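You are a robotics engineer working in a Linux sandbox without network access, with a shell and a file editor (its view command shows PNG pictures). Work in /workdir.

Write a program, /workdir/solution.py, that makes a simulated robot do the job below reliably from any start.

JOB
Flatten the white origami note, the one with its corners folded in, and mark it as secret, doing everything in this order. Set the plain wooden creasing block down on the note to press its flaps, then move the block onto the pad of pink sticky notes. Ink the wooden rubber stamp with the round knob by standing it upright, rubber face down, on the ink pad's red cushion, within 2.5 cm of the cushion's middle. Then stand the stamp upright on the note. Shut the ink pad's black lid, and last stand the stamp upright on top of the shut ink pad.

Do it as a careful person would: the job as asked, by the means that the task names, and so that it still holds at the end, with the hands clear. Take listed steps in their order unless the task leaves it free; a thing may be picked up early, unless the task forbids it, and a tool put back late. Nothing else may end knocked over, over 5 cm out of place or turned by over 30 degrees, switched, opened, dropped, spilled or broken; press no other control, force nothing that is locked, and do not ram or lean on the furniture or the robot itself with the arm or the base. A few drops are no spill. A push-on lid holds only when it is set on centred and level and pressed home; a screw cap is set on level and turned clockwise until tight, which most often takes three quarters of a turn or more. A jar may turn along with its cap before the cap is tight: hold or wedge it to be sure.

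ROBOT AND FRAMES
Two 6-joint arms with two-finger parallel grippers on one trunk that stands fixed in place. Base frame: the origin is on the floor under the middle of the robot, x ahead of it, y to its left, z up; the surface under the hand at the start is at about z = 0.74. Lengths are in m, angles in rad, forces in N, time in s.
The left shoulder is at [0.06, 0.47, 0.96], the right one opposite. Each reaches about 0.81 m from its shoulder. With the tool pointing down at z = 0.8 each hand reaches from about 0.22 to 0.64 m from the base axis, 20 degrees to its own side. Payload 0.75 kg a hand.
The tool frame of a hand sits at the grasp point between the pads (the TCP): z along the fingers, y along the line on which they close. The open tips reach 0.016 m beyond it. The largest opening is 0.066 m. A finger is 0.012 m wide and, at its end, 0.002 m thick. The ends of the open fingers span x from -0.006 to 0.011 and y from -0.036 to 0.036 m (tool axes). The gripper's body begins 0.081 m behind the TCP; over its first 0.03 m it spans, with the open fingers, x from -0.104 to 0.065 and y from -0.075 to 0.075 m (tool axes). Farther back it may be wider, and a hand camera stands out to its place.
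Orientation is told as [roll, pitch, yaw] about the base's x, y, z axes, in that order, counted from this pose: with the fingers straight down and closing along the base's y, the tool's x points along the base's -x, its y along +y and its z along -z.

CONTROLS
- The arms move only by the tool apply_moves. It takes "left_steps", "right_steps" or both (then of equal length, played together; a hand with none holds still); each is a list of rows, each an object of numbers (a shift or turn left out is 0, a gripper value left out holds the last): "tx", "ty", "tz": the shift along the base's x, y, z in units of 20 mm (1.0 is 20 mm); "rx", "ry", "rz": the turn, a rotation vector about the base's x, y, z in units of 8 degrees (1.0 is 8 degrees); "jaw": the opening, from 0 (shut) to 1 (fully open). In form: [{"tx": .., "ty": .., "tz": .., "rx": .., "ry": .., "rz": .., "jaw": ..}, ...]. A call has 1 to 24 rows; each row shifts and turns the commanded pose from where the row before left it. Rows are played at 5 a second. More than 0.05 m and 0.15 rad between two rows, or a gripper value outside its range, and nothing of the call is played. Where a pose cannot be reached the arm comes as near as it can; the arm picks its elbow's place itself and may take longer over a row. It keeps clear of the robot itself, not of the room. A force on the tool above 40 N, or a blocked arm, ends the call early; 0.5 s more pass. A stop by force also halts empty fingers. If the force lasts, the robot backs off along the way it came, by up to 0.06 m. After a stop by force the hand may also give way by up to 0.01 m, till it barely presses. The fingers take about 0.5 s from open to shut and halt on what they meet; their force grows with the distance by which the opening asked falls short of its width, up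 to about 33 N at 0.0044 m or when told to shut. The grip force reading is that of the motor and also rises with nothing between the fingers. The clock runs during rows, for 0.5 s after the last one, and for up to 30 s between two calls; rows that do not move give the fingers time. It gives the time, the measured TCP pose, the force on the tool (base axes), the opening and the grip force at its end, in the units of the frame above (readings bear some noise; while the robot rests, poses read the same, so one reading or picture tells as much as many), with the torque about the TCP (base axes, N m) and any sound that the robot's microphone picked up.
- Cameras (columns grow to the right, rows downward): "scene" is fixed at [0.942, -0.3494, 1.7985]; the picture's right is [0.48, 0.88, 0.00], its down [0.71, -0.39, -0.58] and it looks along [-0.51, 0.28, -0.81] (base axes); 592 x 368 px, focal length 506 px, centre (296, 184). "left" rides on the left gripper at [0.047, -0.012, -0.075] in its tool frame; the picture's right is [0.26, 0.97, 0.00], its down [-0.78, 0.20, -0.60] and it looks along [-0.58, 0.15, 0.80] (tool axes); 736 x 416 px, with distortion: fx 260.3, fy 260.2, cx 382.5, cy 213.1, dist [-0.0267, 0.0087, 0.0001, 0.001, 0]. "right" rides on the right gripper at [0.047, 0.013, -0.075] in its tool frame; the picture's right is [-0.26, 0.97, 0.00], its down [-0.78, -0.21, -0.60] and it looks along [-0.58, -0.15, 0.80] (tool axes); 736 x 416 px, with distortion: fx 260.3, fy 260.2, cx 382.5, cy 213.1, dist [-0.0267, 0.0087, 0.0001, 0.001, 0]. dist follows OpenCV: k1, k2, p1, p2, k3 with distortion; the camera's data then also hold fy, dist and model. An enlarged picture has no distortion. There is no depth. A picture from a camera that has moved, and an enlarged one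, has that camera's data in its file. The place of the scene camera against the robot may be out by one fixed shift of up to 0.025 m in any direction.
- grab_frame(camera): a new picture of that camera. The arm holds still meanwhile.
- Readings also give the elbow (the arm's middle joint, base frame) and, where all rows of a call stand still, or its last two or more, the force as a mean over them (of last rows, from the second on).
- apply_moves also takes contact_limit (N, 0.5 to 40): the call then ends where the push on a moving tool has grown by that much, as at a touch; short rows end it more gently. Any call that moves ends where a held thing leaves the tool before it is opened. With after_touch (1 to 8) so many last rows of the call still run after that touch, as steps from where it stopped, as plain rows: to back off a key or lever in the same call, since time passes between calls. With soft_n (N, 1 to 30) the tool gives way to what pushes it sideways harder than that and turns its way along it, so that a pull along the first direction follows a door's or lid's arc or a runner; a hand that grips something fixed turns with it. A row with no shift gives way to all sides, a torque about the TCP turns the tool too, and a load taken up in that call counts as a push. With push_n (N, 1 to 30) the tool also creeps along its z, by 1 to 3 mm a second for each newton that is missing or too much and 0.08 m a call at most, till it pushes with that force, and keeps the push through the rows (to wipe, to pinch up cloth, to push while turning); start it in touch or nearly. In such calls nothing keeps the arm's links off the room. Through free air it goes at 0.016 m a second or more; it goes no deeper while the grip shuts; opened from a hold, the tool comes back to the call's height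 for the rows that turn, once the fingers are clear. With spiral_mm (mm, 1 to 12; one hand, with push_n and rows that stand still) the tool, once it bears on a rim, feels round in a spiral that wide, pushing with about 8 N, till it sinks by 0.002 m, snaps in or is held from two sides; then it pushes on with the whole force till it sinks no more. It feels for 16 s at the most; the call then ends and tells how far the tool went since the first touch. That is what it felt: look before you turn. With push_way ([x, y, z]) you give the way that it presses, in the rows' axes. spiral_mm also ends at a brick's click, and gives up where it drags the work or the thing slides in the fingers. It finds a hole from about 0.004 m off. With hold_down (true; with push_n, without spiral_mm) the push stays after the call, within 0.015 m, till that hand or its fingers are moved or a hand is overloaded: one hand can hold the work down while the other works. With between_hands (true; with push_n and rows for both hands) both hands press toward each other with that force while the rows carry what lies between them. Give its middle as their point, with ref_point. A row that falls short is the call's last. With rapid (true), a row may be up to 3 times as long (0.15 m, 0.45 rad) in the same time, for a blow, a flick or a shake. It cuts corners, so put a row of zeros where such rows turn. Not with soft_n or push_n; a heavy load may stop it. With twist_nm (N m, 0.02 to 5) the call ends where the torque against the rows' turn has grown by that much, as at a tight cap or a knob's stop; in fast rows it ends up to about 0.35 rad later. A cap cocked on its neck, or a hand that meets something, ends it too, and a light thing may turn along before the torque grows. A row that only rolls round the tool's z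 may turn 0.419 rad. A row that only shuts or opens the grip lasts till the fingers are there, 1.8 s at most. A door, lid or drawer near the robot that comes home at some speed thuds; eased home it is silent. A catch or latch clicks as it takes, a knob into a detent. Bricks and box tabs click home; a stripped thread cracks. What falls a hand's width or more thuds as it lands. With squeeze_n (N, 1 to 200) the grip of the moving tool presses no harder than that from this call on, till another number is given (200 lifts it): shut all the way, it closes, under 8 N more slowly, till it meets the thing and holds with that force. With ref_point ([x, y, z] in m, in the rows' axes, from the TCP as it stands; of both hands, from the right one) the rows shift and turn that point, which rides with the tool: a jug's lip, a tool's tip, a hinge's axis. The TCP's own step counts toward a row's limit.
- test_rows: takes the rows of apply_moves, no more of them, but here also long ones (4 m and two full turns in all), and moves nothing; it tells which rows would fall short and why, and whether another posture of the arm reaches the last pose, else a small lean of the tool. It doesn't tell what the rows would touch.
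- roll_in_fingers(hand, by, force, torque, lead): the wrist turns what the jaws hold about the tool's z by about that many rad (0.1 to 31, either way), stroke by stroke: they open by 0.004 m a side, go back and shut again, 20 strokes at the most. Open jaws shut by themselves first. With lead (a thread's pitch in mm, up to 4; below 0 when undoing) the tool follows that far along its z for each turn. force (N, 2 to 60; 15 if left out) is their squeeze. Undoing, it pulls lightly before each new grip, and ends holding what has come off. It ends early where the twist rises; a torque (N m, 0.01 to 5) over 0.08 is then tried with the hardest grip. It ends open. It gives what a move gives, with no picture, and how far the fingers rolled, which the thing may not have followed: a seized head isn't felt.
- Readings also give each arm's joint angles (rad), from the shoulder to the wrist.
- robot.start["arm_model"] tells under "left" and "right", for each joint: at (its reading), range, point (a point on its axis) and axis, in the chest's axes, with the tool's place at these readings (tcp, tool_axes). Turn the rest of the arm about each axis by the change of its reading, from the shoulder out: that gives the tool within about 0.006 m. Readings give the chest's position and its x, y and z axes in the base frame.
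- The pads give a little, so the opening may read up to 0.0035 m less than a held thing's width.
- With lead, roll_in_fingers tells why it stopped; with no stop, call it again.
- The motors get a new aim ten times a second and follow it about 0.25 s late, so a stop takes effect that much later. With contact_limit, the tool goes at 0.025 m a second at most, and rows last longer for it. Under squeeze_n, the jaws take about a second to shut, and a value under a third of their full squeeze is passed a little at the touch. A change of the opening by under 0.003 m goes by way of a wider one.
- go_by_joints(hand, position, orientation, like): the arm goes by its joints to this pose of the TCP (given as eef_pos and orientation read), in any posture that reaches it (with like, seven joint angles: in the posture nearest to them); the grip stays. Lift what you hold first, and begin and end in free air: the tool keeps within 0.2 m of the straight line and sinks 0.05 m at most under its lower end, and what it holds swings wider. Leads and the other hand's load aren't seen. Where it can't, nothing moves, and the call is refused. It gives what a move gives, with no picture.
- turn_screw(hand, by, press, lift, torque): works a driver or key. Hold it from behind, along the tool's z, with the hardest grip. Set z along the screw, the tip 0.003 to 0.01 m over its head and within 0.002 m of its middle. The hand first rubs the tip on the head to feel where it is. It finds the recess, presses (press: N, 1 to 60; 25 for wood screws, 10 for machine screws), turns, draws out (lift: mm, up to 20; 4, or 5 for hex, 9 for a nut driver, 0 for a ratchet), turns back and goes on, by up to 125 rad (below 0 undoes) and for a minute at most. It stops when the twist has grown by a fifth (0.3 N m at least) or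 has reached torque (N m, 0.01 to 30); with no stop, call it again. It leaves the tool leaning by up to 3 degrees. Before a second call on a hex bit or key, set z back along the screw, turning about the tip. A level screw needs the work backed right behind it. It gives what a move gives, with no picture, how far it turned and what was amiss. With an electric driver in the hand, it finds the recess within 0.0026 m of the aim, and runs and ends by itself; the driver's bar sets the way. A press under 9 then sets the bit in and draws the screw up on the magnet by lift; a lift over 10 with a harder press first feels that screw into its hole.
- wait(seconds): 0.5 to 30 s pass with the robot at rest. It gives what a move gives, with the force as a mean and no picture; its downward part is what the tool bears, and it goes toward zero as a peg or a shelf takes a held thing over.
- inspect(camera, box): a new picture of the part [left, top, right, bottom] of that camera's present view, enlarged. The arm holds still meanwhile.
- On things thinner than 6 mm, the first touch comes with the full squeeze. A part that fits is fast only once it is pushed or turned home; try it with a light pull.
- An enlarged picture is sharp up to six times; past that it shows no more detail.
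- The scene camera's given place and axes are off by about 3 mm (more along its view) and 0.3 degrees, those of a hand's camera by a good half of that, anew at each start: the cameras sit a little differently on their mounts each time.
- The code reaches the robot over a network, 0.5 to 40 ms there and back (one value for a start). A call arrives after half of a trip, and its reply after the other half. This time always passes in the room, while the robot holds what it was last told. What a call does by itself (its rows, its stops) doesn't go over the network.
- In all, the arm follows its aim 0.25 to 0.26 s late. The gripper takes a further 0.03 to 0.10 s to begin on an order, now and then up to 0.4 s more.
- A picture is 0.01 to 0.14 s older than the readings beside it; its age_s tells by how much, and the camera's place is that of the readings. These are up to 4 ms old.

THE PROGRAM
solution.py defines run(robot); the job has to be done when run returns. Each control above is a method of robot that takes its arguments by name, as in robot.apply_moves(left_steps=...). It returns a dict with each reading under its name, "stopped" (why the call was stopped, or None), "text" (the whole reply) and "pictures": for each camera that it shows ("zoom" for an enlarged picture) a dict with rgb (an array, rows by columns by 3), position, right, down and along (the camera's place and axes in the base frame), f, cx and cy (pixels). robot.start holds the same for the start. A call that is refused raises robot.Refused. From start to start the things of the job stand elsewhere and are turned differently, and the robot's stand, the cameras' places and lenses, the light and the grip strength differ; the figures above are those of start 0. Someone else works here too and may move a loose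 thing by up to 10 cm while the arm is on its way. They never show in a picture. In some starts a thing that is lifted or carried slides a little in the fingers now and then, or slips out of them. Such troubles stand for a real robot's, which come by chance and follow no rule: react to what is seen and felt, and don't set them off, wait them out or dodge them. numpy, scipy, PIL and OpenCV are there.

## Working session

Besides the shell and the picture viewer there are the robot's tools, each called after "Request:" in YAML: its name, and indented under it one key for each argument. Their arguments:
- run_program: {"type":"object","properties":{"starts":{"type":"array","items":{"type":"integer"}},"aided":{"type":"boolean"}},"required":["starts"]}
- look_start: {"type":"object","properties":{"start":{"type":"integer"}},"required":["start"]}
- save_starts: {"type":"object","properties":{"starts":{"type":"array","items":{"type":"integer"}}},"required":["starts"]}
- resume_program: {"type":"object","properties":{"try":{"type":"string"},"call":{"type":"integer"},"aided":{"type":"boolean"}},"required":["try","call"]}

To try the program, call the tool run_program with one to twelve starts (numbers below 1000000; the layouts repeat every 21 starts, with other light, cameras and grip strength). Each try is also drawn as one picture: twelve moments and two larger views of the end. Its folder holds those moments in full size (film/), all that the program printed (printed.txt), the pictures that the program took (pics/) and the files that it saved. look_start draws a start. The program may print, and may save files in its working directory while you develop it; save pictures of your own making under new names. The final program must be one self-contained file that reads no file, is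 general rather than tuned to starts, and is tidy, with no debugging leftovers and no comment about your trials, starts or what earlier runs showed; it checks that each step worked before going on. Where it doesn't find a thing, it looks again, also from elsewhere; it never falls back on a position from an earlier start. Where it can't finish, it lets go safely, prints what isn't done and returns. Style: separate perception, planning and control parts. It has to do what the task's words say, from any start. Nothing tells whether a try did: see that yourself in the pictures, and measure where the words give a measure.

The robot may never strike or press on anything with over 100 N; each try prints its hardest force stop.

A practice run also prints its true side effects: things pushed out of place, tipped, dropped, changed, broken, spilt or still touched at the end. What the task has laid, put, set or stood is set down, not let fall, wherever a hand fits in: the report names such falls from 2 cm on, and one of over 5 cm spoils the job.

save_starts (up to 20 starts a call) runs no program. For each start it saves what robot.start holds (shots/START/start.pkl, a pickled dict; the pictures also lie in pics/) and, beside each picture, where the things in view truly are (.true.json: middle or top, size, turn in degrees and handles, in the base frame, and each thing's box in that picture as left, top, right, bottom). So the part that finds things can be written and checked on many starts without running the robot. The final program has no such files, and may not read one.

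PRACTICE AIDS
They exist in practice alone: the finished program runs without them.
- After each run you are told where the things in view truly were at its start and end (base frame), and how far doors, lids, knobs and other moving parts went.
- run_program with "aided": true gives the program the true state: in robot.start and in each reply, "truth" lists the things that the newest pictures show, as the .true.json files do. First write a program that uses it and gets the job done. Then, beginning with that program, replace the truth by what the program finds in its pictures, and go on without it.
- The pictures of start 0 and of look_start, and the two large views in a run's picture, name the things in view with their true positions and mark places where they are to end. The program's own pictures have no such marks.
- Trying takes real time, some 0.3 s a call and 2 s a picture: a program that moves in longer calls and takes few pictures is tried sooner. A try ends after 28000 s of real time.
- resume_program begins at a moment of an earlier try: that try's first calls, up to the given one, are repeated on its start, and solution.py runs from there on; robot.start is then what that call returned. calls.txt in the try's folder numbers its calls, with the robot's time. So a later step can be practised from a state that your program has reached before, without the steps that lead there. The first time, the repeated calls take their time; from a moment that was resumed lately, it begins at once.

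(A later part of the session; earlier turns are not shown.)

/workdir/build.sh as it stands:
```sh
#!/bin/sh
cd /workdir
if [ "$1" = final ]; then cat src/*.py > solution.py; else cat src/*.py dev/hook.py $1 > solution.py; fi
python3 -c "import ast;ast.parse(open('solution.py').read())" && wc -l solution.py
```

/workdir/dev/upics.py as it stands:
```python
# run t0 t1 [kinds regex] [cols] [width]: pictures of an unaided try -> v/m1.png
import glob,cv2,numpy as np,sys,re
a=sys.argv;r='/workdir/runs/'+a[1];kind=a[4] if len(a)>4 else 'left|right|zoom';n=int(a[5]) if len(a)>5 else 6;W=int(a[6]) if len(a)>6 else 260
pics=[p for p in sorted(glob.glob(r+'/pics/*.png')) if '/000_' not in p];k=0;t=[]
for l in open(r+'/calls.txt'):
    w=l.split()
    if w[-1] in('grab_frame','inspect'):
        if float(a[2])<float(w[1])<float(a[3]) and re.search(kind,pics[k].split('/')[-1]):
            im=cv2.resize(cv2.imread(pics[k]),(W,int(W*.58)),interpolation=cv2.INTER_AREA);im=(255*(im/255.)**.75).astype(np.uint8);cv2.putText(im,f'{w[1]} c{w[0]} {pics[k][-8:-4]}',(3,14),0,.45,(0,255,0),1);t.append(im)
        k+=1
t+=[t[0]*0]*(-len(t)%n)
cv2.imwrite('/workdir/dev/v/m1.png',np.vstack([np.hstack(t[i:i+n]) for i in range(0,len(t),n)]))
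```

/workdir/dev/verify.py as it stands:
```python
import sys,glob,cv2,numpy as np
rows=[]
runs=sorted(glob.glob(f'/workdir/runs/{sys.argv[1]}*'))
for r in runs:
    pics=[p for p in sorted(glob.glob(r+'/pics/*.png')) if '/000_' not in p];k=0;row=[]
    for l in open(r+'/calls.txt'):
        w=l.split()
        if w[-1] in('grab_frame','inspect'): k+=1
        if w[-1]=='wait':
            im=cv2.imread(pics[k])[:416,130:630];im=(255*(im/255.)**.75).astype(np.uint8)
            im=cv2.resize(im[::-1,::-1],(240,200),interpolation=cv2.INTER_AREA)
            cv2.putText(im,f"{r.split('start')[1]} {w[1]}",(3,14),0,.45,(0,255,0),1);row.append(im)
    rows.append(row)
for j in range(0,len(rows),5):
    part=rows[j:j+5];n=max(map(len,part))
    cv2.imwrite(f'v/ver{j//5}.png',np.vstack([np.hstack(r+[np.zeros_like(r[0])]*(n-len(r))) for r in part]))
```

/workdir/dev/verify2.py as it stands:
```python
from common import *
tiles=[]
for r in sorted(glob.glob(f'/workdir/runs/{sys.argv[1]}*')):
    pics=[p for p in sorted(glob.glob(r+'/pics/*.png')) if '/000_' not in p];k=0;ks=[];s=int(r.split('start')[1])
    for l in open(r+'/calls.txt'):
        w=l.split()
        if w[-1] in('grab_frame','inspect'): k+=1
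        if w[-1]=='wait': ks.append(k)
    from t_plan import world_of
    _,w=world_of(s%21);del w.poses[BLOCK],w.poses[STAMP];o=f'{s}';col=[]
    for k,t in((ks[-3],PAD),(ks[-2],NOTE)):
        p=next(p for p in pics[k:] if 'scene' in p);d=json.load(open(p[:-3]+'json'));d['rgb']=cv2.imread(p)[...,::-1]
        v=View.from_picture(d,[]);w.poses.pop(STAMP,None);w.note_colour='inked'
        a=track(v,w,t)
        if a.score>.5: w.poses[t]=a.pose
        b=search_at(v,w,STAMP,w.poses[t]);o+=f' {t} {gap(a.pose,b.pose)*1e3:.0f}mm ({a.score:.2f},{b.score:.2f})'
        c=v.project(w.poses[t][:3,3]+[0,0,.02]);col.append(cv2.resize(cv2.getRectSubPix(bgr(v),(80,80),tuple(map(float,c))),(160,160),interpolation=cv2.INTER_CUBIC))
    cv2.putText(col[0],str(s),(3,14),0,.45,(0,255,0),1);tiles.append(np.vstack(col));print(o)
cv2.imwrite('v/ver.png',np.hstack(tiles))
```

```bash
cd /workdir; for r in 063_start6 064_start181; do echo $r; grep -E -A0 "PLAN|PRINT|SIDE|find_in_hand|GRIP|LETGO|EVENT|MOVED" runs/$r/trace.txt | grep -v '^--' | cut -c1-165; done; grep -A3 LETGO runs/063_start6/trace.txt | cut -c1-150; ./build.sh final; awk 'length>120' solution.py; diff dev/final_059.py solution.py
```

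```text
063_start6
 185.4 c56 p37 SIDE  yaw 0 lean 113/113 ['90 87 97 85 28 33', '97 66 108 97 23 23', '104 74 109 96 33 36', '85 79 88 81 20 21', '84 68 94 79 22 23', '93 67 109 86 37
 185.4 c57 p38 PLAN creasing block -> sticky notes right cost 3.7 tilt 90 side -90 x0 STOPOVER [341.6, 123.1]
 228.9 c66 p41 GRIP 23.0
 230.6 c68 p42    find_in_hand (42, 'right') block 1.00 (s0.96 f0.62 v0.67) err [-14.7, 7.7, 27.7] yaw 2 lean 115/114  d [-4.4, 1.0, -1.2] [-1.4, -1.6, 1.1] 
 238.4 c71 p43    find_in_hand (43, 'right') block 1.05 (s0.99 f0.92 v0.69) err [9.4, 7.0, 42.0] yaw 90 lean 90/90  d [-0.2, 0.0, -2.4] [0.6, 1.6, -0.3] 
 238.4 c71 p43 LETGO true underside [(-4.2, 90)]
 279.2 c102 p59 SIDE  yaw -96 lean 90/90 ['24 26 15 27 61 102', '29 27 27 33 68 105', '11 11 11 12 83 105', '7 7 10 8 95 108', '55 34 47 69 77 100', '13 10 16 13 82 
 279.2 c102 p59 PLAN creasing block -> sticky notes left cost 1.7 tilt 40 side 0 x0 
 300.4 c113 p62 GRIP 29.7
 302.1 c115 p63    find_in_hand (63, 'left') block 0.66 (s0.62 f0.50 v0.75) err [1.5, -1.2, 67.3] yaw -118 lean 96/100  d [8.1, -0.3, 9.1] [2.3, -5.4, 1.3] UNSURE
 308.9 c118 p64    find_in_hand (64, 'left') block 0.81 (s0.76 f0.71 v0.73) err [7.1, 9.4, 6.2] yaw 1 lean 1/15  d [5.8, 0.9, 15.4] [1.8, 1.7, -1.6] 
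 310.2 c121 p66    find_in_hand (66, 'left') block 0.88 (s0.83 f0.71 v0.74) err [-2.1, 6.2, 6.6] yaw 2 lean 5/16  d [4.1, 0.5, 6.4] [2.0, 4.6, 0.2] 
 357.8 c162 p83 SIDE  yaw 1 lean 0/0 ['87 86 86 73 26 26', '105 83 81 73 30 29', '92 68 93 89 33 36', '104 94 93 91 13 19', '102 71 81 70 26 24', '103 78 86 77 22 28
064_start181
 146.6 c56 p38 SIDE  yaw 0 lean 180/180 ['80 66 61 85 26 23', '87 85 87 99 16 17', '78 81 82 102 22 21', '77 87 71 88 23 22', '74 82 67 94 35 24', '88 89 85 106 27 3
 146.6 c57 p39 PLAN creasing block -> sticky notes right cost 6.1 tilt 170 side 0 x-29 STOPOVER [430.0, -432.0]
 191.0 c66 p42 GRIP 32.4
 192.7 c68 p43    find_in_hand (43, 'right') block 1.04 (s1.00 f0.93 v0.48) err [6.1, 4.3, 22.2] yaw 0 lean 179/179  d [-1.1, -1.2, 0.3] [0.5, 0.0, -0.1] 
 199.6 c71 p44    find_in_hand (44, 'right') block 0.84 (s0.83 f0.38 v0.49) err [7.6, -0.7, 44.3] yaw -21 lean 90/89  d [-1.1, -1.2, 4.1] [-0.3, -0.5, 0.2] 
 200.7 c72 p44 LETGO true underside [(-6.2, 90)]
 239.8 c103 p60 SIDE  yaw 25 lean 90/90 ['41 36 34 45 92 99', '14 51 47 9 88 102', '8 16 9 7 58 104', '49 37 16 15 95 102', '44 42 47 52 71 99', '18 22 29 32 75 99',
 239.8 c103 p60 PLAN creasing block -> sticky notes right cost 2.3 tilt 40 side 0 x0 
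 256.1 c112 p63 GRIP 31.2
 257.9 c114 p64    find_in_hand (64, 'right') block 0.94 (s0.90 f0.48 v0.91) err [6.7, -7.7, 43.4] yaw 112 lean 92/90  d [0.1, -4.1, -0.6] [-1.8, 1.2, 2.2] 
 265.3 c117 p65    find_in_hand (65, 'right') block 0.83 (s0.77 f0.54 v0.99) err [4.7, 5.7, 1.9] yaw -0 lean 1/3  d [-1.6, -1.0, 2.7] [-1.1, -1.3, 0.3] 
 313.6 c159 p86 SIDE  yaw -1 lean 0/0 ['100 99 94 97 20 13', '105 94 90 94 20 19', '99 94 97 64 37 48', '105 75 81 81 33 41', '102 97 90 97 18 21', '106 79 76 85 25 
 238.4 c71 p43 LETGO true underside [(-4.2, 90)]
 240.2 c72 p43     mv r by [-0.1, 3.4, -34.2] miss [-0.6, 0.3, 1.7] 0.2 z 55.7 F [-12.5, -18.4, 6.2] op 23.0
 243.9 c74 p43     mv r by [0.0, -0.0, 75.0] miss [-2.1, 0.3, 0.7] 0.2 z 120.7 F [-3.9, -2.6, -8.6] op 50.0
 245.0 c75 p43     jaw r 0.066 -> 65.6 0.1 drift [-0.1, -0.1, 0.7]
1991 solution.py
221a222,226
> def on_its_end(name, pose):
>     """Whether this is the block, standing on one of its two smallest faces."""
>     return name == BLOCK and abs(pose[Z, X]) > 0.7
> 
> 
1159a1165,1169
> def squeeze_for(name, pose):
>     """The force of the grip. Across its width the block tapers, so a hard grip would force it out of the fingers."""
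>     return 12 if name == BLOCK and not on_its_side(name, pose) else 200
> 
> 
1630d1639
< SQUEEZE = {STAMP: 200, BLOCK: 12}  # N; the block tapers, so a hard grip would force it out of the fingers
1801c1810,1811
<         self.block_in_doubt = not self.eyes.read_block_side(views + [self.eyes.close_up("scene", BLOCK)])
---
>         seen = self.eyes.read_block_side(views + [self.eyes.close_up("scene", BLOCK)])
>         self.block_in_doubt = not seen or overturned(BLOCK, self.world.poses[BLOCK])
1839c1849
<         arm.grip_rising(SQUEEZE[name])
---
>         arm.grip_rising(squeeze_for(name, origin))
1930a1941,1942
>         elif on_its_end(load.name, pose):  # it may not bear the hand, as the fingers can slide down it
>             load.arm.let_go_at(shift(0, 0, -0.005) @ pose @ load.grasp, opening)
```

```bash
cd /workdir; ./build.sh final; cat src/*.py | cmp - solution.py && echo clean; grep -nE "truth|open\(|pickle|trace|TEST" solution.py; cp solution.py dev/final_065.py; rm -rf dev/src_065; cp -r src dev/src_065; ls runs | tail -3; ls runs | sed 's/.*start//' | sort -n | uniq | tail -5
```

```text
1991 solution.py
clean
062_start6
063_start6
064_start181
185
186
187
188
189
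```

Request:
run_program:
  starts: [190,191,192,193,194,195,196,197,198,199]

```text
start 190: the program ran to its end; ended at 272 s after 260 calls; force stops 0; side effects: none; picture: runs/065_start190/film.png
truly, at the start (base frame, m): creasing block middle [0.308, -0.313, 0.752], turned 49.0 degrees; folded note middle [0.283, -0.1, 0.744], its own corners [[0.296, -0.068, 0.761], [0.279, -0.134, 0.76], [0.257, -0.237, 0.752], [0.327, 0.033, 0.751]], 58% lying open; sticky notes middle [0.248, 0.105, 0.745], turned 120.0 degrees; rubber stamp middle [0.511, -0.199, 0.777], turned -135.0 degrees; ink pad middle [0.535, -0.033, 0.746], turned -60.0 degrees; ink pad lid middle [0.578, -0.008, 0.784], turned to 100.1 degrees (shut 0.0, open 178.0); pencil middle [0.366, -0.381, 0.827], turned -134.0 degrees; colored pencil middle [0.361, -0.387, 0.826], turned -135.0 degrees; colored pencil middle [0.355, -0.393, 0.827], turned -136.0 degrees; pencil pot middle [0.348, -0.374, 0.788], turned -135.0 degrees; tape spool middle [0.298, -0.455, 0.784], turned -65.0 degrees; tape roll middle [0.296, -0.451, 0.783], turned -65.0 degrees; eraser middle [0.319, -0.407, 0.749], turned -79.0 degrees; tape dispenser middle [0.297, -0.455, 0.768], turned -65.0 degrees; black pen middle [0.228, -0.505, 0.745], turned 157.0 degrees; used-up tape core middle [0.237, -0.619, 0.749], turned -135.0 degrees
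truly, at the end (base frame, m): creasing block middle [0.245, 0.11, 0.762], turned -59.0 degrees; folded note middle [0.267, -0.097, 0.744], its own corners [[0.278, -0.064, 0.761], [0.265, -0.131, 0.76], [0.248, -0.235, 0.751], [0.303, 0.039, 0.751]], 58% lying open; sticky notes middle [0.248, 0.106, 0.745], turned 120.0 degrees; rubber stamp middle [0.538, -0.026, 0.794], turned 122.0 degrees; ink pad middle [0.534, -0.031, 0.746], turned -59.0 degrees; ink pad lid middle [0.534, -0.031, 0.755], turned to -0.0 degrees (shut 0.0, open 178.0); colored pencil middle [0.355, -0.393, 0.827], turned -136.0 degrees; colored pencil middle [0.361, -0.387, 0.826], turned -135.0 degrees; pencil middle [0.366, -0.381, 0.827], turned -134.0 degrees; pencil pot middle [0.348, -0.374, 0.788], turned -135.0 degrees; tape spool middle [0.298, -0.455, 0.784], turned -65.0 degrees; tape roll middle [0.296, -0.451, 0.783], turned -65.0 degrees; tape dispenser middle [0.297, -0.455, 0.768], turned -65.0 degrees; eraser middle [0.319, -0.407, 0.749], turned -79.0 degrees; pen cap middle [0.251, -0.45, 0.745], turned 157.0 degrees; black pen middle [0.228, -0.505, 0.745], turned 157.0 degrees
truly, parts that move: ink pad lid turns from 0 (shut) to 178 (open) degrees: 100.1 at the start, -0 to 100.2 on the way, -0 at the end; crayon case lid turns from 0 (shut) to 115 (open) degrees: -0 at the start, -0 to -0 on the way, -0 at the end; hole punch lever turns from 0 (shut) to 27 (open) degrees: -0 at the start, -0 to -0 on the way, -0 at the end

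start 191: the program ran to its end; ended at 287 s after 234 calls; force stops 0; side effects: none; picture: runs/065_start191/film.png
truly, at the start (base frame, m): creasing block middle [0.508, -0.272, 0.752], turned 65.0 degrees; folded note middle [0.283, -0.1, 0.744], its own corners [[0.296, -0.068, 0.761], [0.279, -0.134, 0.76], [0.257, -0.237, 0.752], [0.327, 0.033, 0.751]], 58% lying open; sticky notes middle [0.28, 0.154, 0.745], turned 67.0 degrees; rubber stamp middle [0.446, -0.241, 0.777], turned -135.0 degrees; ink pad middle [0.532, -0.008, 0.746], turned -21.0 degrees; ink pad lid middle [0.55, 0.038, 0.784], turned to 100.1 degrees (shut 0.0, open 178.0); pencil middle [0.366, -0.381, 0.827], turned -134.0 degrees; colored pencil middle [0.361, -0.387, 0.826], turned -135.0 degrees; colored pencil middle [0.355, -0.393, 0.827], turned -136.0 degrees; pencil pot middle [0.348, -0.374, 0.788], turned -135.0 degrees; eraser middle [0.319, -0.407, 0.749], turned -79.0 degrees; tape spool middle [0.298, -0.455, 0.784], turned -65.0 degrees; tape roll middle [0.296, -0.451, 0.783], turned -65.0 degrees; tape dispenser middle [0.297, -0.455, 0.768], turned -65.0 degrees; pen cap middle [0.251, -0.45, 0.745], turned 157.0 degrees
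truly, at the end (base frame, m): creasing block middle [0.274, 0.153, 0.762], turned 67.0 degrees; folded note middle [0.312, -0.098, 0.743], its own corners [[0.33, -0.069, 0.761], [0.302, -0.131, 0.76], [0.262, -0.229, 0.751], [0.378, 0.025, 0.75]], 58% lying open; sticky notes middle [0.28, 0.154, 0.745], turned 67.0 degrees; rubber stamp middle [0.524, -0.007, 0.794], turned -21.0 degrees; ink pad middle [0.532, -0.01, 0.746], turned -21.0 degrees; ink pad lid middle [0.532, -0.011, 0.755], turned to -0.0 degrees (shut 0.0, open 178.0); used-up tape core middle [0.237, -0.619, 0.749], turned -135.0 degrees; tape spool middle [0.298, -0.455, 0.784], turned -65.0 degrees; tape roll middle [0.296, -0.451, 0.783], turned -65.0 degrees; tape dispenser middle [0.297, -0.455, 0.768], turned -65.0 degrees; colored pencil middle [0.355, -0.393, 0.827], turned -136.0 degrees; colored pencil middle [0.361, -0.387, 0.826], turned -135.0 degrees; pen cap middle [0.251, -0.45, 0.745], turned 157.0 degrees; pencil middle [0.366, -0.381, 0.827], turned -134.0 degrees; eraser middle [0.319, -0.407, 0.749], turned -79.0 degrees; pencil pot middle [0.348, -0.374, 0.788], turned -135.0 degrees
truly, parts that move: ink pad lid turns from 0 (shut) to 178 (open) degrees: 100.1 at the start, -0 to 100.3 on the way, -0 at the end; crayon case lid turns from 0 (shut) to 115 (open) degrees: -0 at the start, -0 to -0 on the way, -0 at the end; hole punch lever turns from 0 (shut) to 27 (open) degrees: -0 at the start, -0 to -0 on the way, -0 at the end
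Trying again, as the creasing block has moved.
Not done: the stamp stands on the note, but no ink shows on the paper.

start 192: the program ran to its end; ended at 260 s after 245 calls; force stops 0; side effects: none; picture: runs/065_start192/film.png
truly, at the start (base frame, m): creasing block middle [0.426, -0.295, 0.752], turned -76.0 degrees; folded note middle [0.319, -0.135, 0.744], its own corners [[0.331, -0.103, 0.761], [0.314, -0.169, 0.76], [0.292, -0.272, 0.752], [0.362, -0.002, 0.751]], 58% lying open; sticky notes middle [0.518, 0.192, 0.745], turned 142.0 degrees; rubber stamp middle [0.626, -0.111, 0.777], turned -135.0 degrees; ink pad middle [0.486, 0.053, 0.746], turned 12.0 degrees; ink pad lid middle [0.475, 0.102, 0.784], turned to 100.1 degrees (shut 0.0, open 178.0); pencil middle [0.402, -0.417, 0.827], turned -134.0 degrees; colored pencil middle [0.396, -0.422, 0.826], turned -135.0 degrees; colored pencil middle [0.39, -0.428, 0.827], turned -136.0 degrees; pencil pot middle [0.383, -0.409, 0.788], turned -135.0 degrees; eraser middle [0.354, -0.443, 0.749], turned -79.0 degrees; tape spool middle [0.333, -0.491, 0.784], turned -65.0 degrees; tape roll middle [0.332, -0.487, 0.783], turned -65.0 degrees; letter sheet middle [0.668, 0.287, 0.74], its own corners [[0.637, 0.46, 0.74], [0.492, 0.3, 0.74], [0.7, 0.113, 0.74], [0.844, 0.273, 0.74]], 100% lying open; tape dispenser middle [0.333, -0.49, 0.768], turned -65.0 degrees; pen cap middle [0.286, -0.486, 0.745], turned 157.0 degrees
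truly, at the end (base frame, m): creasing block middle [0.521, 0.193, 0.762], turned -97.0 degrees; folded note middle [0.329, -0.135, 0.743], its own corners [[0.343, -0.104, 0.761], [0.324, -0.17, 0.76], [0.3, -0.272, 0.75], [0.375, -0.003, 0.75]], 58% lying open; sticky notes middle [0.518, 0.192, 0.745], turned 142.0 degrees; rubber stamp middle [0.486, 0.046, 0.794], turned -50.0 degrees; ink pad middle [0.491, 0.051, 0.746], turned 12.0 degrees; ink pad lid middle [0.491, 0.051, 0.755], turned to -0.0 degrees (shut 0.0, open 178.0); colored pencil middle [0.39, -0.428, 0.827], turned -136.0 degrees; colored pencil middle [0.396, -0.422, 0.826], turned -135.0 degrees; pencil middle [0.402, -0.417, 0.827], turned -134.0 degrees; pencil pot middle [0.383, -0.409, 0.788], turned -135.0 degrees; tape spool middle [0.333, -0.491, 0.784], turned -65.0 degrees; tape roll middle [0.332, -0.487, 0.783], turned -65.0 degrees; eraser middle [0.354, -0.443, 0.749], turned -79.0 degrees; tape dispenser middle [0.333, -0.49, 0.768], turned -65.0 degrees; pen cap middle [0.286, -0.486, 0.745], turned 157.0 degrees; black pen middle [0.263, -0.54, 0.745], turned 157.0 degrees
truly, parts that move: ink pad lid turns from 0 (shut) to 178 (open) degrees: 100.1 at the start, -0 to 100.2 on the way, -0 at the end; crayon case lid turns from 0 (shut) to 115 (open) degrees: -0 at the start, -0 to -0 on the way, -0 at the end; hole punch lever turns from 0 (shut) to 27 (open) degrees: -0 at the start, -0 to -0 on the way, -0 at the end; embosser lever turns from 0 (shut) to 18 (open) degrees: -0 at the start, -0 to -0 on the way, -0 at the end

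start 193: the program ran to its end; ended at 263 s after 242 calls; force stops 0; side effects: none; picture: runs/065_start193/film.png
truly, at the start (base frame, m): creasing block middle [0.495, -0.304, 0.752], turned 77.0 degrees; folded note middle [0.283, -0.1, 0.744], its own corners [[0.296, -0.068, 0.761], [0.279, -0.134, 0.76], [0.257, -0.237, 0.752], [0.327, 0.033, 0.751]], 58% lying open; sticky notes middle [0.25, 0.095, 0.745], turned 8.0 degrees; rubber stamp middle [0.478, -0.222, 0.777], turned -135.0 degrees; ink pad middle [0.432, 0.074, 0.746], turned -102.0 degrees; ink pad lid middle [0.481, 0.064, 0.784], turned to 100.1 degrees (shut 0.0, open 178.0); pencil middle [0.366, -0.381, 0.827], turned -134.0 degrees; colored pencil middle [0.361, -0.387, 0.826], turned -135.0 degrees; colored pencil middle [0.355, -0.393, 0.827], turned -136.0 degrees; pencil pot middle [0.348, -0.374, 0.788], turned -135.0 degrees; eraser middle [0.319, -0.407, 0.749], turned -79.0 degrees; tape spool middle [0.298, -0.455, 0.784], turned -65.0 degrees; tape roll middle [0.296, -0.451, 0.783], turned -65.0 degrees; tape dispenser middle [0.297, -0.455, 0.768], turned -65.0 degrees; black pen middle [0.228, -0.505, 0.745], turned 157.0 degrees
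truly, at the end (base frame, m): creasing block middle [0.256, 0.093, 0.762], turned 46.0 degrees; folded note middle [0.279, -0.098, 0.744], its own corners [[0.292, -0.066, 0.761], [0.275, -0.132, 0.76], [0.252, -0.235, 0.751], [0.323, 0.035, 0.751]], 59% lying open; sticky notes middle [0.251, 0.094, 0.745], turned 8.0 degrees; rubber stamp middle [0.434, 0.079, 0.794], turned 169.0 degrees; ink pad middle [0.432, 0.073, 0.746], turned -102.0 degrees; ink pad lid middle [0.431, 0.073, 0.755], turned to -0.0 degrees (shut 0.0, open 178.0); colored pencil middle [0.355, -0.393, 0.827], turned -136.0 degrees; colored pencil middle [0.361, -0.387, 0.826], turned -135.0 degrees; pencil middle [0.366, -0.381, 0.827], turned -134.0 degrees; pencil pot middle [0.348, -0.374, 0.788], turned -135.0 degrees; tape spool middle [0.298, -0.455, 0.784], turned -65.0 degrees; tape roll middle [0.296, -0.451, 0.783], turned -65.0 degrees; tape dispenser middle [0.297, -0.455, 0.768], turned -65.0 degrees; eraser middle [0.319, -0.407, 0.749], turned -79.0 degrees; black pen middle [0.228, -0.505, 0.745], turned 157.0 degrees; used-up tape core middle [0.237, -0.619, 0.749], turned -135.0 degrees
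truly, parts that move: ink pad lid turns from 0 (shut) to 178 (open) degrees: 100.1 at the start, -0 to 100.4 on the way, -0 at the end; crayon case lid turns from 0 (shut) to 115 (open) degrees: -0 at the start, -0 to -0 on the way, -0 at the end; hole punch lever turns from 0 (shut) to 27 (open) degrees: -0 at the start, -0 to -0 on the way, -0 at the end

start 194: the program ran to its end; ended at 252 s after 219 calls; force stops 0; side effects: none; picture: runs/065_start194/film.png
truly, at the start (base frame, m): creasing block middle [0.516, -0.265, 0.752], turned -54.0 degrees; folded note middle [0.283, -0.17, 0.744], its own corners [[0.296, -0.138, 0.761], [0.279, -0.204, 0.76], [0.257, -0.308, 0.752], [0.327, -0.037, 0.751]], 58% lying open; sticky notes middle [0.325, 0.089, 0.745], turned -174.0 degrees; rubber stamp middle [0.502, -0.157, 0.777], turned -135.0 degrees; ink pad middle [0.471, -0.013, 0.746], turned -148.0 degrees; ink pad lid middle [0.498, -0.055, 0.784], turned to 100.1 degrees (shut 0.0, open 178.0); pencil middle [0.367, -0.452, 0.827], turned -134.0 degrees; colored pencil middle [0.361, -0.458, 0.826], turned -135.0 degrees; colored pencil middle [0.355, -0.463, 0.827], turned -136.0 degrees; pencil pot middle [0.348, -0.445, 0.788], turned -135.0 degrees; eraser middle [0.319, -0.478, 0.749], turned -79.0 degrees; tape spool middle [0.298, -0.526, 0.784], turned -65.0 degrees; tape roll middle [0.296, -0.522, 0.783], turned -65.0 degrees; tape dispenser middle [0.297, -0.525, 0.768], turned -65.0 degrees; pen cap middle [0.251, -0.521, 0.745], turned 157.0 degrees; black pen middle [0.228, -0.575, 0.745], turned 157.0 degrees
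truly, at the end (base frame, m): creasing block middle [0.323, 0.093, 0.762], turned 111.0 degrees; folded note middle [0.269, -0.163, 0.744], its own corners [[0.282, -0.13, 0.761], [0.266, -0.197, 0.76], [0.245, -0.3, 0.751], [0.311, -0.029, 0.751]], 58% lying open; sticky notes middle [0.325, 0.089, 0.745], turned -174.0 degrees; rubber stamp middle [0.469, -0.011, 0.794], turned -161.0 degrees; ink pad middle [0.47, -0.011, 0.746], turned -148.0 degrees; ink pad lid middle [0.47, -0.01, 0.755], turned to -0.0 degrees (shut 0.0, open 178.0); pencil middle [0.367, -0.452, 0.827], turned -134.0 degrees; colored pencil middle [0.355, -0.463, 0.827], turned -136.0 degrees; colored pencil middle [0.361, -0.458, 0.826], turned -135.0 degrees; pencil pot middle [0.348, -0.445, 0.788], turned -135.0 degrees; tape spool middle [0.298, -0.526, 0.784], turned -65.0 degrees; tape roll middle [0.296, -0.522, 0.783], turned -65.0 degrees; eraser middle [0.319, -0.478, 0.749], turned -79.0 degrees; tape dispenser middle [0.297, -0.525, 0.768], turned -65.0 degrees; black pen middle [0.228, -0.575, 0.745], turned 157.0 degrees; used-up tape core middle [0.237, -0.689, 0.749], turned -135.0 degrees
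truly, parts that move: ink pad lid turns from 0 (shut) to 178 (open) degrees: 100.1 at the start, -0 to 100.3 on the way, -0 at the end; crayon case lid turns from 0 (shut) to 115 (open) degrees: -0 at the start, -0 to -0 on the way, -0 at the end; hole punch lever turns from 0 (shut) to 27 (open) degrees: -0 at the start, -0 to -0 on the way, -0 at the end

start 195: the program ran to its end; ended at 309 s after 262 calls; force stops 0; side effects: none; picture: runs/065_start195/film.png
truly, at the start (base frame, m): creasing block middle [0.289, -0.309, 0.752], turned 62.0 degrees; folded note middle [0.283, -0.1, 0.744], its own corners [[0.296, -0.067, 0.761], [0.279, -0.134, 0.76], [0.257, -0.237, 0.752], [0.327, 0.033, 0.751]], 58% lying open; sticky notes middle [0.434, 0.215, 0.745], turned 34.0 degrees; rubber stamp middle [0.499, -0.085, 0.777], turned -135.0 degrees; ink pad middle [0.591, 0.054, 0.746], turned -62.0 degrees; ink pad lid middle [0.636, 0.077, 0.784], turned to 100.1 degrees (shut 0.0, open 178.0); pencil middle [0.367, -0.381, 0.827], turned -134.0 degrees; colored pencil middle [0.361, -0.387, 0.826], turned -135.0 degrees; colored pencil middle [0.355, -0.393, 0.827], turned -136.0 degrees; pencil pot middle [0.348, -0.374, 0.788], turned -135.0 degrees; eraser middle [0.319, -0.407, 0.749], turned -79.0 degrees; letter sheet middle [0.633, 0.322, 0.74], its own corners [[0.601, 0.496, 0.74], [0.457, 0.335, 0.74], [0.664, 0.148, 0.74], [0.809, 0.309, 0.74]], 100% lying open; tape spool middle [0.298, -0.455, 0.784], turned -65.0 degrees; tape roll middle [0.296, -0.451, 0.783], turned -65.0 degrees; tape dispenser middle [0.297, -0.455, 0.768], turned -65.0 degrees; pen cap middle [0.251, -0.45, 0.745], turned 157.0 degrees
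truly, at the end (base frame, m): creasing block middle [0.435, 0.213, 0.762], turned 65.0 degrees; folded note middle [0.289, -0.097, 0.744], its own corners [[0.303, -0.065, 0.761], [0.284, -0.131, 0.76], [0.259, -0.234, 0.752], [0.336, 0.035, 0.751]], 59% lying open; sticky notes middle [0.434, 0.215, 0.745], turned 34.0 degrees; rubber stamp middle [0.595, 0.053, 0.794], turned -137.0 degrees; ink pad middle [0.591, 0.052, 0.746], turned -61.0 degrees; ink pad lid middle [0.591, 0.052, 0.755], turned to -0.0 degrees (shut 0.0, open 178.0); colored pencil middle [0.355, -0.393, 0.827], turned -136.0 degrees; colored pencil middle [0.361, -0.387, 0.826], turned -135.0 degrees; pencil middle [0.367, -0.381, 0.827], turned -134.0 degrees; tape spool middle [0.298, -0.455, 0.784], turned -65.0 degrees; pencil pot middle [0.348, -0.374, 0.788], turned -135.0 degrees; tape roll middle [0.296, -0.451, 0.783], turned -65.0 degrees; tape dispenser middle [0.297, -0.455, 0.768], turned -65.0 degrees; eraser middle [0.319, -0.407, 0.749], turned -79.0 degrees; black pen middle [0.228, -0.504, 0.745], turned 157.0 degrees; used-up tape core middle [0.237, -0.619, 0.749], turned -135.0 degrees
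truly, parts that move: ink pad lid turns from 0 (shut) to 178 (open) degrees: 100.1 at the start, -0 to 100.1 on the way, -0 at the end; crayon case lid turns from 0 (shut) to 115 (open) degrees: -0 at the start, -0 to -0 on the way, -0 at the end; hole punch lever turns from 0 (shut) to 27 (open) degrees: -0 at the start, -0 to -0 on the way, -0 at the end; embosser lever turns from 0 (shut) to 18 (open) degrees: -0 at the start, -0 to -0 on the way, -0 at the end
Trying again, as a move was stopped in row 7 (left hand): the held thing left the tool.

start 196: the program ran to its end; ended at 298 s after 244 calls; force stops 0; side effects: none; picture: runs/065_start196/film.png
truly, at the start (base frame, m): creasing block middle [0.38, -0.315, 0.752], turned 137.0 degrees; folded note middle [0.283, -0.17, 0.744], its own corners [[0.296, -0.138, 0.761], [0.279, -0.205, 0.76], [0.257, -0.308, 0.752], [0.327, -0.037, 0.751]], 58% lying open; sticky notes middle [0.416, 0.134, 0.745], turned 121.0 degrees; rubber stamp middle [0.527, -0.1, 0.777], turned -135.0 degrees; ink pad middle [0.486, 0.016, 0.746], turned 44.0 degrees; ink pad lid middle [0.452, 0.052, 0.784], turned to 100.1 degrees (shut 0.0, open 178.0); pencil middle [0.366, -0.452, 0.827], turned -134.0 degrees; colored pencil middle [0.361, -0.458, 0.826], turned -135.0 degrees; colored pencil middle [0.355, -0.464, 0.827], turned -136.0 degrees; pencil pot middle [0.348, -0.445, 0.788], turned -135.0 degrees; tape spool middle [0.298, -0.526, 0.784], turned -65.0 degrees; tape roll middle [0.296, -0.522, 0.783], turned -65.0 degrees; tape dispenser middle [0.297, -0.525, 0.768], turned -65.0 degrees; letter sheet middle [0.633, 0.251, 0.74], its own corners [[0.601, 0.425, 0.74], [0.457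, 0.264, 0.74], [0.664, 0.077, 0.74], [0.809, 0.238, 0.74]], 100% lying open
truly, at the end (base frame, m): creasing block middle [0.418, 0.133, 0.762], turned 76.0 degrees; folded note middle [0.283, -0.171, 0.743], its own corners [[0.296, -0.139, 0.761], [0.279, -0.205, 0.76], [0.256, -0.308, 0.751], [0.327, -0.038, 0.75]], 58% lying open; sticky notes middle [0.416, 0.134, 0.745], turned 121.0 degrees; rubber stamp middle [0.49, 0.018, 0.794], turned 44.0 degrees; ink pad middle [0.49, 0.017, 0.746], turned 44.0 degrees; ink pad lid middle [0.49, 0.017, 0.755], turned to -0.0 degrees (shut 0.0, open 178.0); pencil middle [0.366, -0.452, 0.827], turned -134.0 degrees; colored pencil middle [0.355, -0.464, 0.827], turned -136.0 degrees; colored pencil middle [0.361, -0.458, 0.826], turned -135.0 degrees; pencil pot middle [0.348, -0.445, 0.788], turned -135.0 degrees; tape spool middle [0.298, -0.526, 0.784], turned -65.0 degrees; tape roll middle [0.296, -0.522, 0.783], turned -65.0 degrees; eraser middle [0.319, -0.478, 0.749], turned -79.0 degrees; tape dispenser middle [0.297, -0.525, 0.768], turned -65.0 degrees; pen cap middle [0.251, -0.521, 0.745], turned 157.0 degrees; black pen middle [0.228, -0.575, 0.745], turned 157.0 degrees
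truly, parts that move: ink pad lid turns from 0 (shut) to 178 (open) degrees: 100.1 at the start, -0 to 100.2 on the way, -0 at the end; crayon case lid turns from 0 (shut) to 115 (open) degrees: -0 at the start, -0 to -0 on the way, -0 at the end; hole punch lever turns from 0 (shut) to 27 (open) degrees: -0 at the start, -0 to -0 on the way, -0 at the end

start 197: the program ran to its end; ended at 254 s after 235 calls; force stops 0; side effects: none; picture: runs/065_start197/film.png
truly, at the start (base frame, m): creasing block middle [0.604, -0.154, 0.752], turned -97.0 degrees; folded note middle [0.421, -0.12, 0.744], its own corners [[0.407, -0.088, 0.761], [0.442, -0.147, 0.76], [0.499, -0.236, 0.752], [0.357, 0.005, 0.751]], 58% lying open; sticky notes middle [0.277, -0.009, 0.745], turned -178.0 degrees; rubber stamp middle [0.572, 0.116, 0.777], turned -90.0 degrees; ink pad middle [0.496, 0.206, 0.746], turned 89.0 degrees; ink pad lid middle [0.446, 0.207, 0.784], turned to 100.1 degrees (shut 0.0, open 178.0); index card middle [0.39, -0.615, 0.74], its own corners [[0.348, -0.554, 0.74], [0.356, -0.681, 0.74], [0.432, -0.676, 0.74], [0.423, -0.549, 0.74]], 100% lying open; index card middle [0.385, -0.76, 0.74], its own corners [[0.35, -0.695, 0.74], [0.344, -0.821, 0.74], [0.419, -0.825, 0.74], [0.426, -0.699, 0.74]], 100% lying open; eraser middle [0.48, -0.79, 0.746], turned -20.0 degrees; paste brush middle [0.57, -0.72, 0.745], turned -28.0 degrees; sketch pad middle [0.445, -0.925, 0.746], turned -88.0 degrees; letter sheet middle [0.37, 0.425, 0.74], its own corners [[0.225, 0.525, 0.74], [0.236, 0.31, 0.74], [0.515, 0.324, 0.74], [0.504, 0.54, 0.74]], 100% lying open; ruler middle [0.572, 0.445, 0.741], turned -89.0 degrees; paste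 tub middle [0.72, -0.73, 0.755], turned -90.0 degrees; hole punch lever middle [0.698, 0.4, 0.795], turned to -0.0 degrees (shut 0.0, open 27.0); black pen middle [0.668, -0.446, 0.745], turned -158.0 degrees
truly, at the end (base frame, m): creasing block middle [0.279, -0.009, 0.762], turned -59.0 degrees; folded note middle [0.414, -0.118, 0.744], its own corners [[0.399, -0.087, 0.761], [0.436, -0.144, 0.76], [0.498, -0.23, 0.752], [0.345, 0.003, 0.751]], 58% lying open; sticky notes middle [0.277, -0.009, 0.745], turned -178.0 degrees; rubber stamp middle [0.496, 0.203, 0.794], turned -1.0 degrees; ink pad middle [0.499, 0.205, 0.746], turned 89.0 degrees; ink pad lid middle [0.5, 0.205, 0.755], turned to -0.0 degrees (shut 0.0, open 178.0); letter sheet middle [0.37, 0.425, 0.74], its own corners [[0.225, 0.525, 0.74], [0.236, 0.31, 0.74], [0.515, 0.324, 0.74], [0.504, 0.54, 0.74]], 100% lying open; index card middle [0.39, -0.615, 0.74], its own corners [[0.348, -0.554, 0.74], [0.356, -0.681, 0.74], [0.432, -0.676, 0.74], [0.423, -0.549, 0.74]], 100% lying open; ruler middle [0.572, 0.445, 0.741], turned -89.0 degrees; origami square middle [0.305, 0.67, 0.74], its own corners [[0.237, 0.751, 0.74], [0.224, 0.602, 0.74], [0.373, 0.589, 0.74], [0.386, 0.738, 0.74]], 100% lying open; origami square middle [0.48, 0.685, 0.74], its own corners [[0.397, 0.75, 0.74], [0.415, 0.601, 0.74], [0.564, 0.62, 0.74], [0.545, 0.768, 0.74]], 100% lying open; pen cap middle [0.646, -0.391, 0.745], turned -158.0 degrees; hole punch lever middle [0.698, 0.4, 0.795], turned to -0.0 degrees (shut 0.0, open 27.0); colored pencil middle [0.679, -0.277, 0.827], turned -91.0 degrees; tape roll middle [0.678, -0.36, 0.783], turned -20.0 degrees; colored pencil middle [0.679, -0.269, 0.826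], turned -90.0 degrees
truly, parts that move: ink pad lid turns from 0 (shut) to 178 (open) degrees: 100.1 at the start, -0 to 100.1 on the way, -0 at the end; hole punch lever turns from 0 (shut) to 27 (open) degrees: -0 at the start, -0 to -0 on the way, -0 at the end; embosser lever turns from 0 (shut) to 18 (open) degrees: -0 at the start, -0 to -0 on the way, -0 at the end; crayon case lid turns from 0 (shut) to 115 (open) degrees: -0 at the start, -0 to -0 on the way, -0 at the end

start 198: the program ran to its end; ended at 277 s after 257 calls; force stops 0; side effects: none; picture: runs/065_start198/film.png
truly, at the start (base frame, m): creasing block middle [0.475, -0.304, 0.752], turned -73.0 degrees; folded note middle [0.283, -0.1, 0.744], its own corners [[0.296, -0.068, 0.761], [0.279, -0.134, 0.76], [0.257, -0.237, 0.752], [0.327, 0.033, 0.751]], 58% lying open; sticky notes middle [0.319, 0.19, 0.745], turned 111.0 degrees; rubber stamp middle [0.501, -0.032, 0.777], turned -135.0 degrees; ink pad middle [0.474, 0.086, 0.746], turned -40.0 degrees; ink pad lid middle [0.506, 0.125, 0.784], turned to 100.1 degrees (shut 0.0, open 178.0); pencil middle [0.366, -0.381, 0.827], turned -134.0 degrees; colored pencil middle [0.361, -0.387, 0.826], turned -135.0 degrees; colored pencil middle [0.355, -0.393, 0.827], turned -136.0 degrees; pencil pot middle [0.348, -0.374, 0.788], turned -135.0 degrees; eraser middle [0.319, -0.407, 0.749], turned -79.0 degrees; tape spool middle [0.298, -0.455, 0.784], turned -65.0 degrees; tape roll middle [0.296, -0.451, 0.783], turned -65.0 degrees; tape dispenser middle [0.297, -0.455, 0.768], turned -65.0 degrees; letter sheet middle [0.633, 0.322, 0.74], its own corners [[0.601, 0.495, 0.74], [0.457,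 0.335, 0.74], [0.664, 0.148, 0.74], [0.809, 0.308, 0.74]], 100% lying open; pen cap middle [0.251, -0.45, 0.745], turned 157.0 degrees
truly, at the end (base frame, m): creasing block middle [0.328, 0.186, 0.762], turned -114.0 degrees; folded note middle [0.289, -0.099, 0.743], its own corners [[0.3, -0.066, 0.761], [0.286, -0.133, 0.76], [0.269, -0.237, 0.751], [0.326, 0.036, 0.75]], 58% lying open; sticky notes middle [0.319, 0.19, 0.745], turned 111.0 degrees; rubber stamp middle [0.476, 0.087, 0.794], turned -10.0 degrees; ink pad middle [0.476, 0.085, 0.746], turned -40.0 degrees; ink pad lid middle [0.476, 0.085, 0.755], turned to -0.0 degrees (shut 0.0, open 178.0); colored pencil middle [0.355, -0.393, 0.827], turned -136.0 degrees; colored pencil middle [0.361, -0.387, 0.826], turned -135.0 degrees; pencil middle [0.366, -0.381, 0.827], turned -134.0 degrees; tape spool middle [0.298, -0.455, 0.784], turned -65.0 degrees; tape roll middle [0.296, -0.451, 0.783], turned -65.0 degrees; pencil pot middle [0.348, -0.374, 0.788], turned -135.0 degrees; tape dispenser middle [0.297, -0.455, 0.768], turned -65.0 degrees; eraser middle [0.319, -0.407, 0.749], turned -79.0 degrees; pen cap middle [0.251, -0.45, 0.745], turned 157.0 degrees; black pen middle [0.228, -0.505, 0.745], turned 157.0 degrees
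truly, parts that move: ink pad lid turns from 0 (shut) to 178 (open) degrees: 100.1 at the start, -0 to 100.2 on the way, -0 at the end; crayon case lid turns from 0 (shut) to 115 (open) degrees: -0 at the start, -0 to -0 on the way, -0 at the end
Trying again, as the creasing block has moved.

start 199: the program ran to its end; ended at 252 s after 215 calls; force stops 0; side effects: none; picture: runs/065_start199/film.png
truly, at the start (base frame, m): creasing block middle [0.371, -0.31, 0.752], turned 120.0 degrees; folded note middle [0.248, -0.135, 0.744], its own corners [[0.261, -0.103, 0.761], [0.244, -0.169, 0.76], [0.221, -0.272, 0.752], [0.291, -0.002, 0.751]], 58% lying open; sticky notes middle [0.381, 0.08, 0.745], turned 55.0 degrees; rubber stamp middle [0.537, -0.18, 0.777], turned -135.0 degrees; ink pad middle [0.492, -0.051, 0.746], turned -7.0 degrees; ink pad lid middle [0.499, -0.001, 0.784], turned to 100.1 degrees (shut 0.0, open 178.0); pencil middle [0.331, -0.417, 0.827], turned -134.0 degrees; colored pencil middle [0.325, -0.423, 0.826], turned -135.0 degrees; colored pencil middle [0.32, -0.428, 0.827], turned -136.0 degrees; pencil pot middle [0.312, -0.41, 0.788], turned -135.0 degrees; tape spool middle [0.263, -0.491, 0.784], turned -65.0 degrees; tape roll middle [0.261, -0.487, 0.783], turned -65.0 degrees; tape dispenser middle [0.262, -0.49, 0.768], turned -65.0 degrees; pen cap middle [0.215, -0.486, 0.745], turned 157.0 degrees; black pen middle [0.192, -0.54, 0.745], turned 157.0 degrees; letter sheet middle [0.598, 0.286, 0.74], its own corners [[0.566, 0.46, 0.74], [0.421, 0.3, 0.74], [0.629, 0.113, 0.74], [0.774, 0.273, 0.74]], 100% lying open
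truly, at the end (base frame, m): creasing block middle [0.382, 0.082, 0.762], turned -154.0 degrees; folded note middle [0.265, -0.139, 0.743], its own corners [[0.282, -0.109, 0.761], [0.256, -0.173, 0.76], [0.219, -0.272, 0.751], [0.326, -0.013, 0.751]], 58% lying open; sticky notes middle [0.381, 0.08, 0.745], turned 55.0 degrees; rubber stamp middle [0.49, -0.052, 0.794], turned -21.0 degrees; ink pad middle [0.493, -0.05, 0.746], turned -7.0 degrees; ink pad lid middle [0.493, -0.051, 0.755], turned to -0.0 degrees (shut 0.0, open 178.0); pencil middle [0.331, -0.417, 0.827], turned -134.0 degrees; colored pencil middle [0.32, -0.428, 0.827], turned -136.0 degrees; colored pencil middle [0.325, -0.423, 0.826], turned -135.0 degrees; pencil pot middle [0.312, -0.41, 0.788], turned -135.0 degrees; tape spool middle [0.263, -0.491, 0.784], turned -65.0 degrees; tape roll middle [0.261, -0.487, 0.783], turned -65.0 degrees; eraser middle [0.283, -0.443, 0.749], turned -79.0 degrees; tape dispenser middle [0.262, -0.49, 0.768], turned -65.0 degrees; pen cap middle [0.215, -0.486, 0.745], turned 157.0 degrees; black pen middle [0.192, -0.54, 0.745], turned 157.0 degrees
truly, parts that move: ink pad lid turns from 0 (shut) to 178 (open) degrees: 100.1 at the start, -0 to 100.2 on the way, -0 at the end; crayon case lid turns from 0 (shut) to 115 (open) degrees: -0 at the start, -0 to -0 on the way, -0 at the end; hole punch lever turns from 0 (shut) to 27 (open) degrees: -0 at the start, -0 to -0 on the way, -0 at the end
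```

```bash
cd /workdir/dev; export OPENBLAS_NUM_THREADS=1; python3 verify.py 065; python3 verify2.py 065; grep -n wait ../runs/065_start191/calls.txt; python3 upics.py 065_start191 185 240 'left|right|zoom' 6 270
```

```text
190 ink pad 3mm (0.71,0.67) folded note 15mm (0.73,0.81)
191 ink pad 3mm (0.89,1.01) folded note 21mm (0.00,1.06)
192 ink pad 4mm (0.82,0.87) folded note 28mm (1.03,0.76)
193 ink pad 10mm (0.73,0.99) folded note 8mm (0.97,0.79)
194 ink pad 3mm (0.77,0.73) folded note 13mm (0.84,0.73)
195 ink pad 9mm (0.63,0.96) folded note 16mm (0.79,0.66)
196 ink pad 37mm (0.98,0.00) folded note 16mm (1.02,0.00)
197 ink pad 5mm (0.93,0.99) folded note 7mm (0.99,0.74)
198 ink pad 5mm (0.91,0.90) folded note 8mm (0.94,0.81)
199 ink pad 5mm (0.84,0.87) folded note 14mm (0.99,0.72)
61:61 98.3 s wait
93:93 140.6 s wait
123:123 176.9 s wait
165:165 217.6 s wait
221:221 282.3 s wait
```

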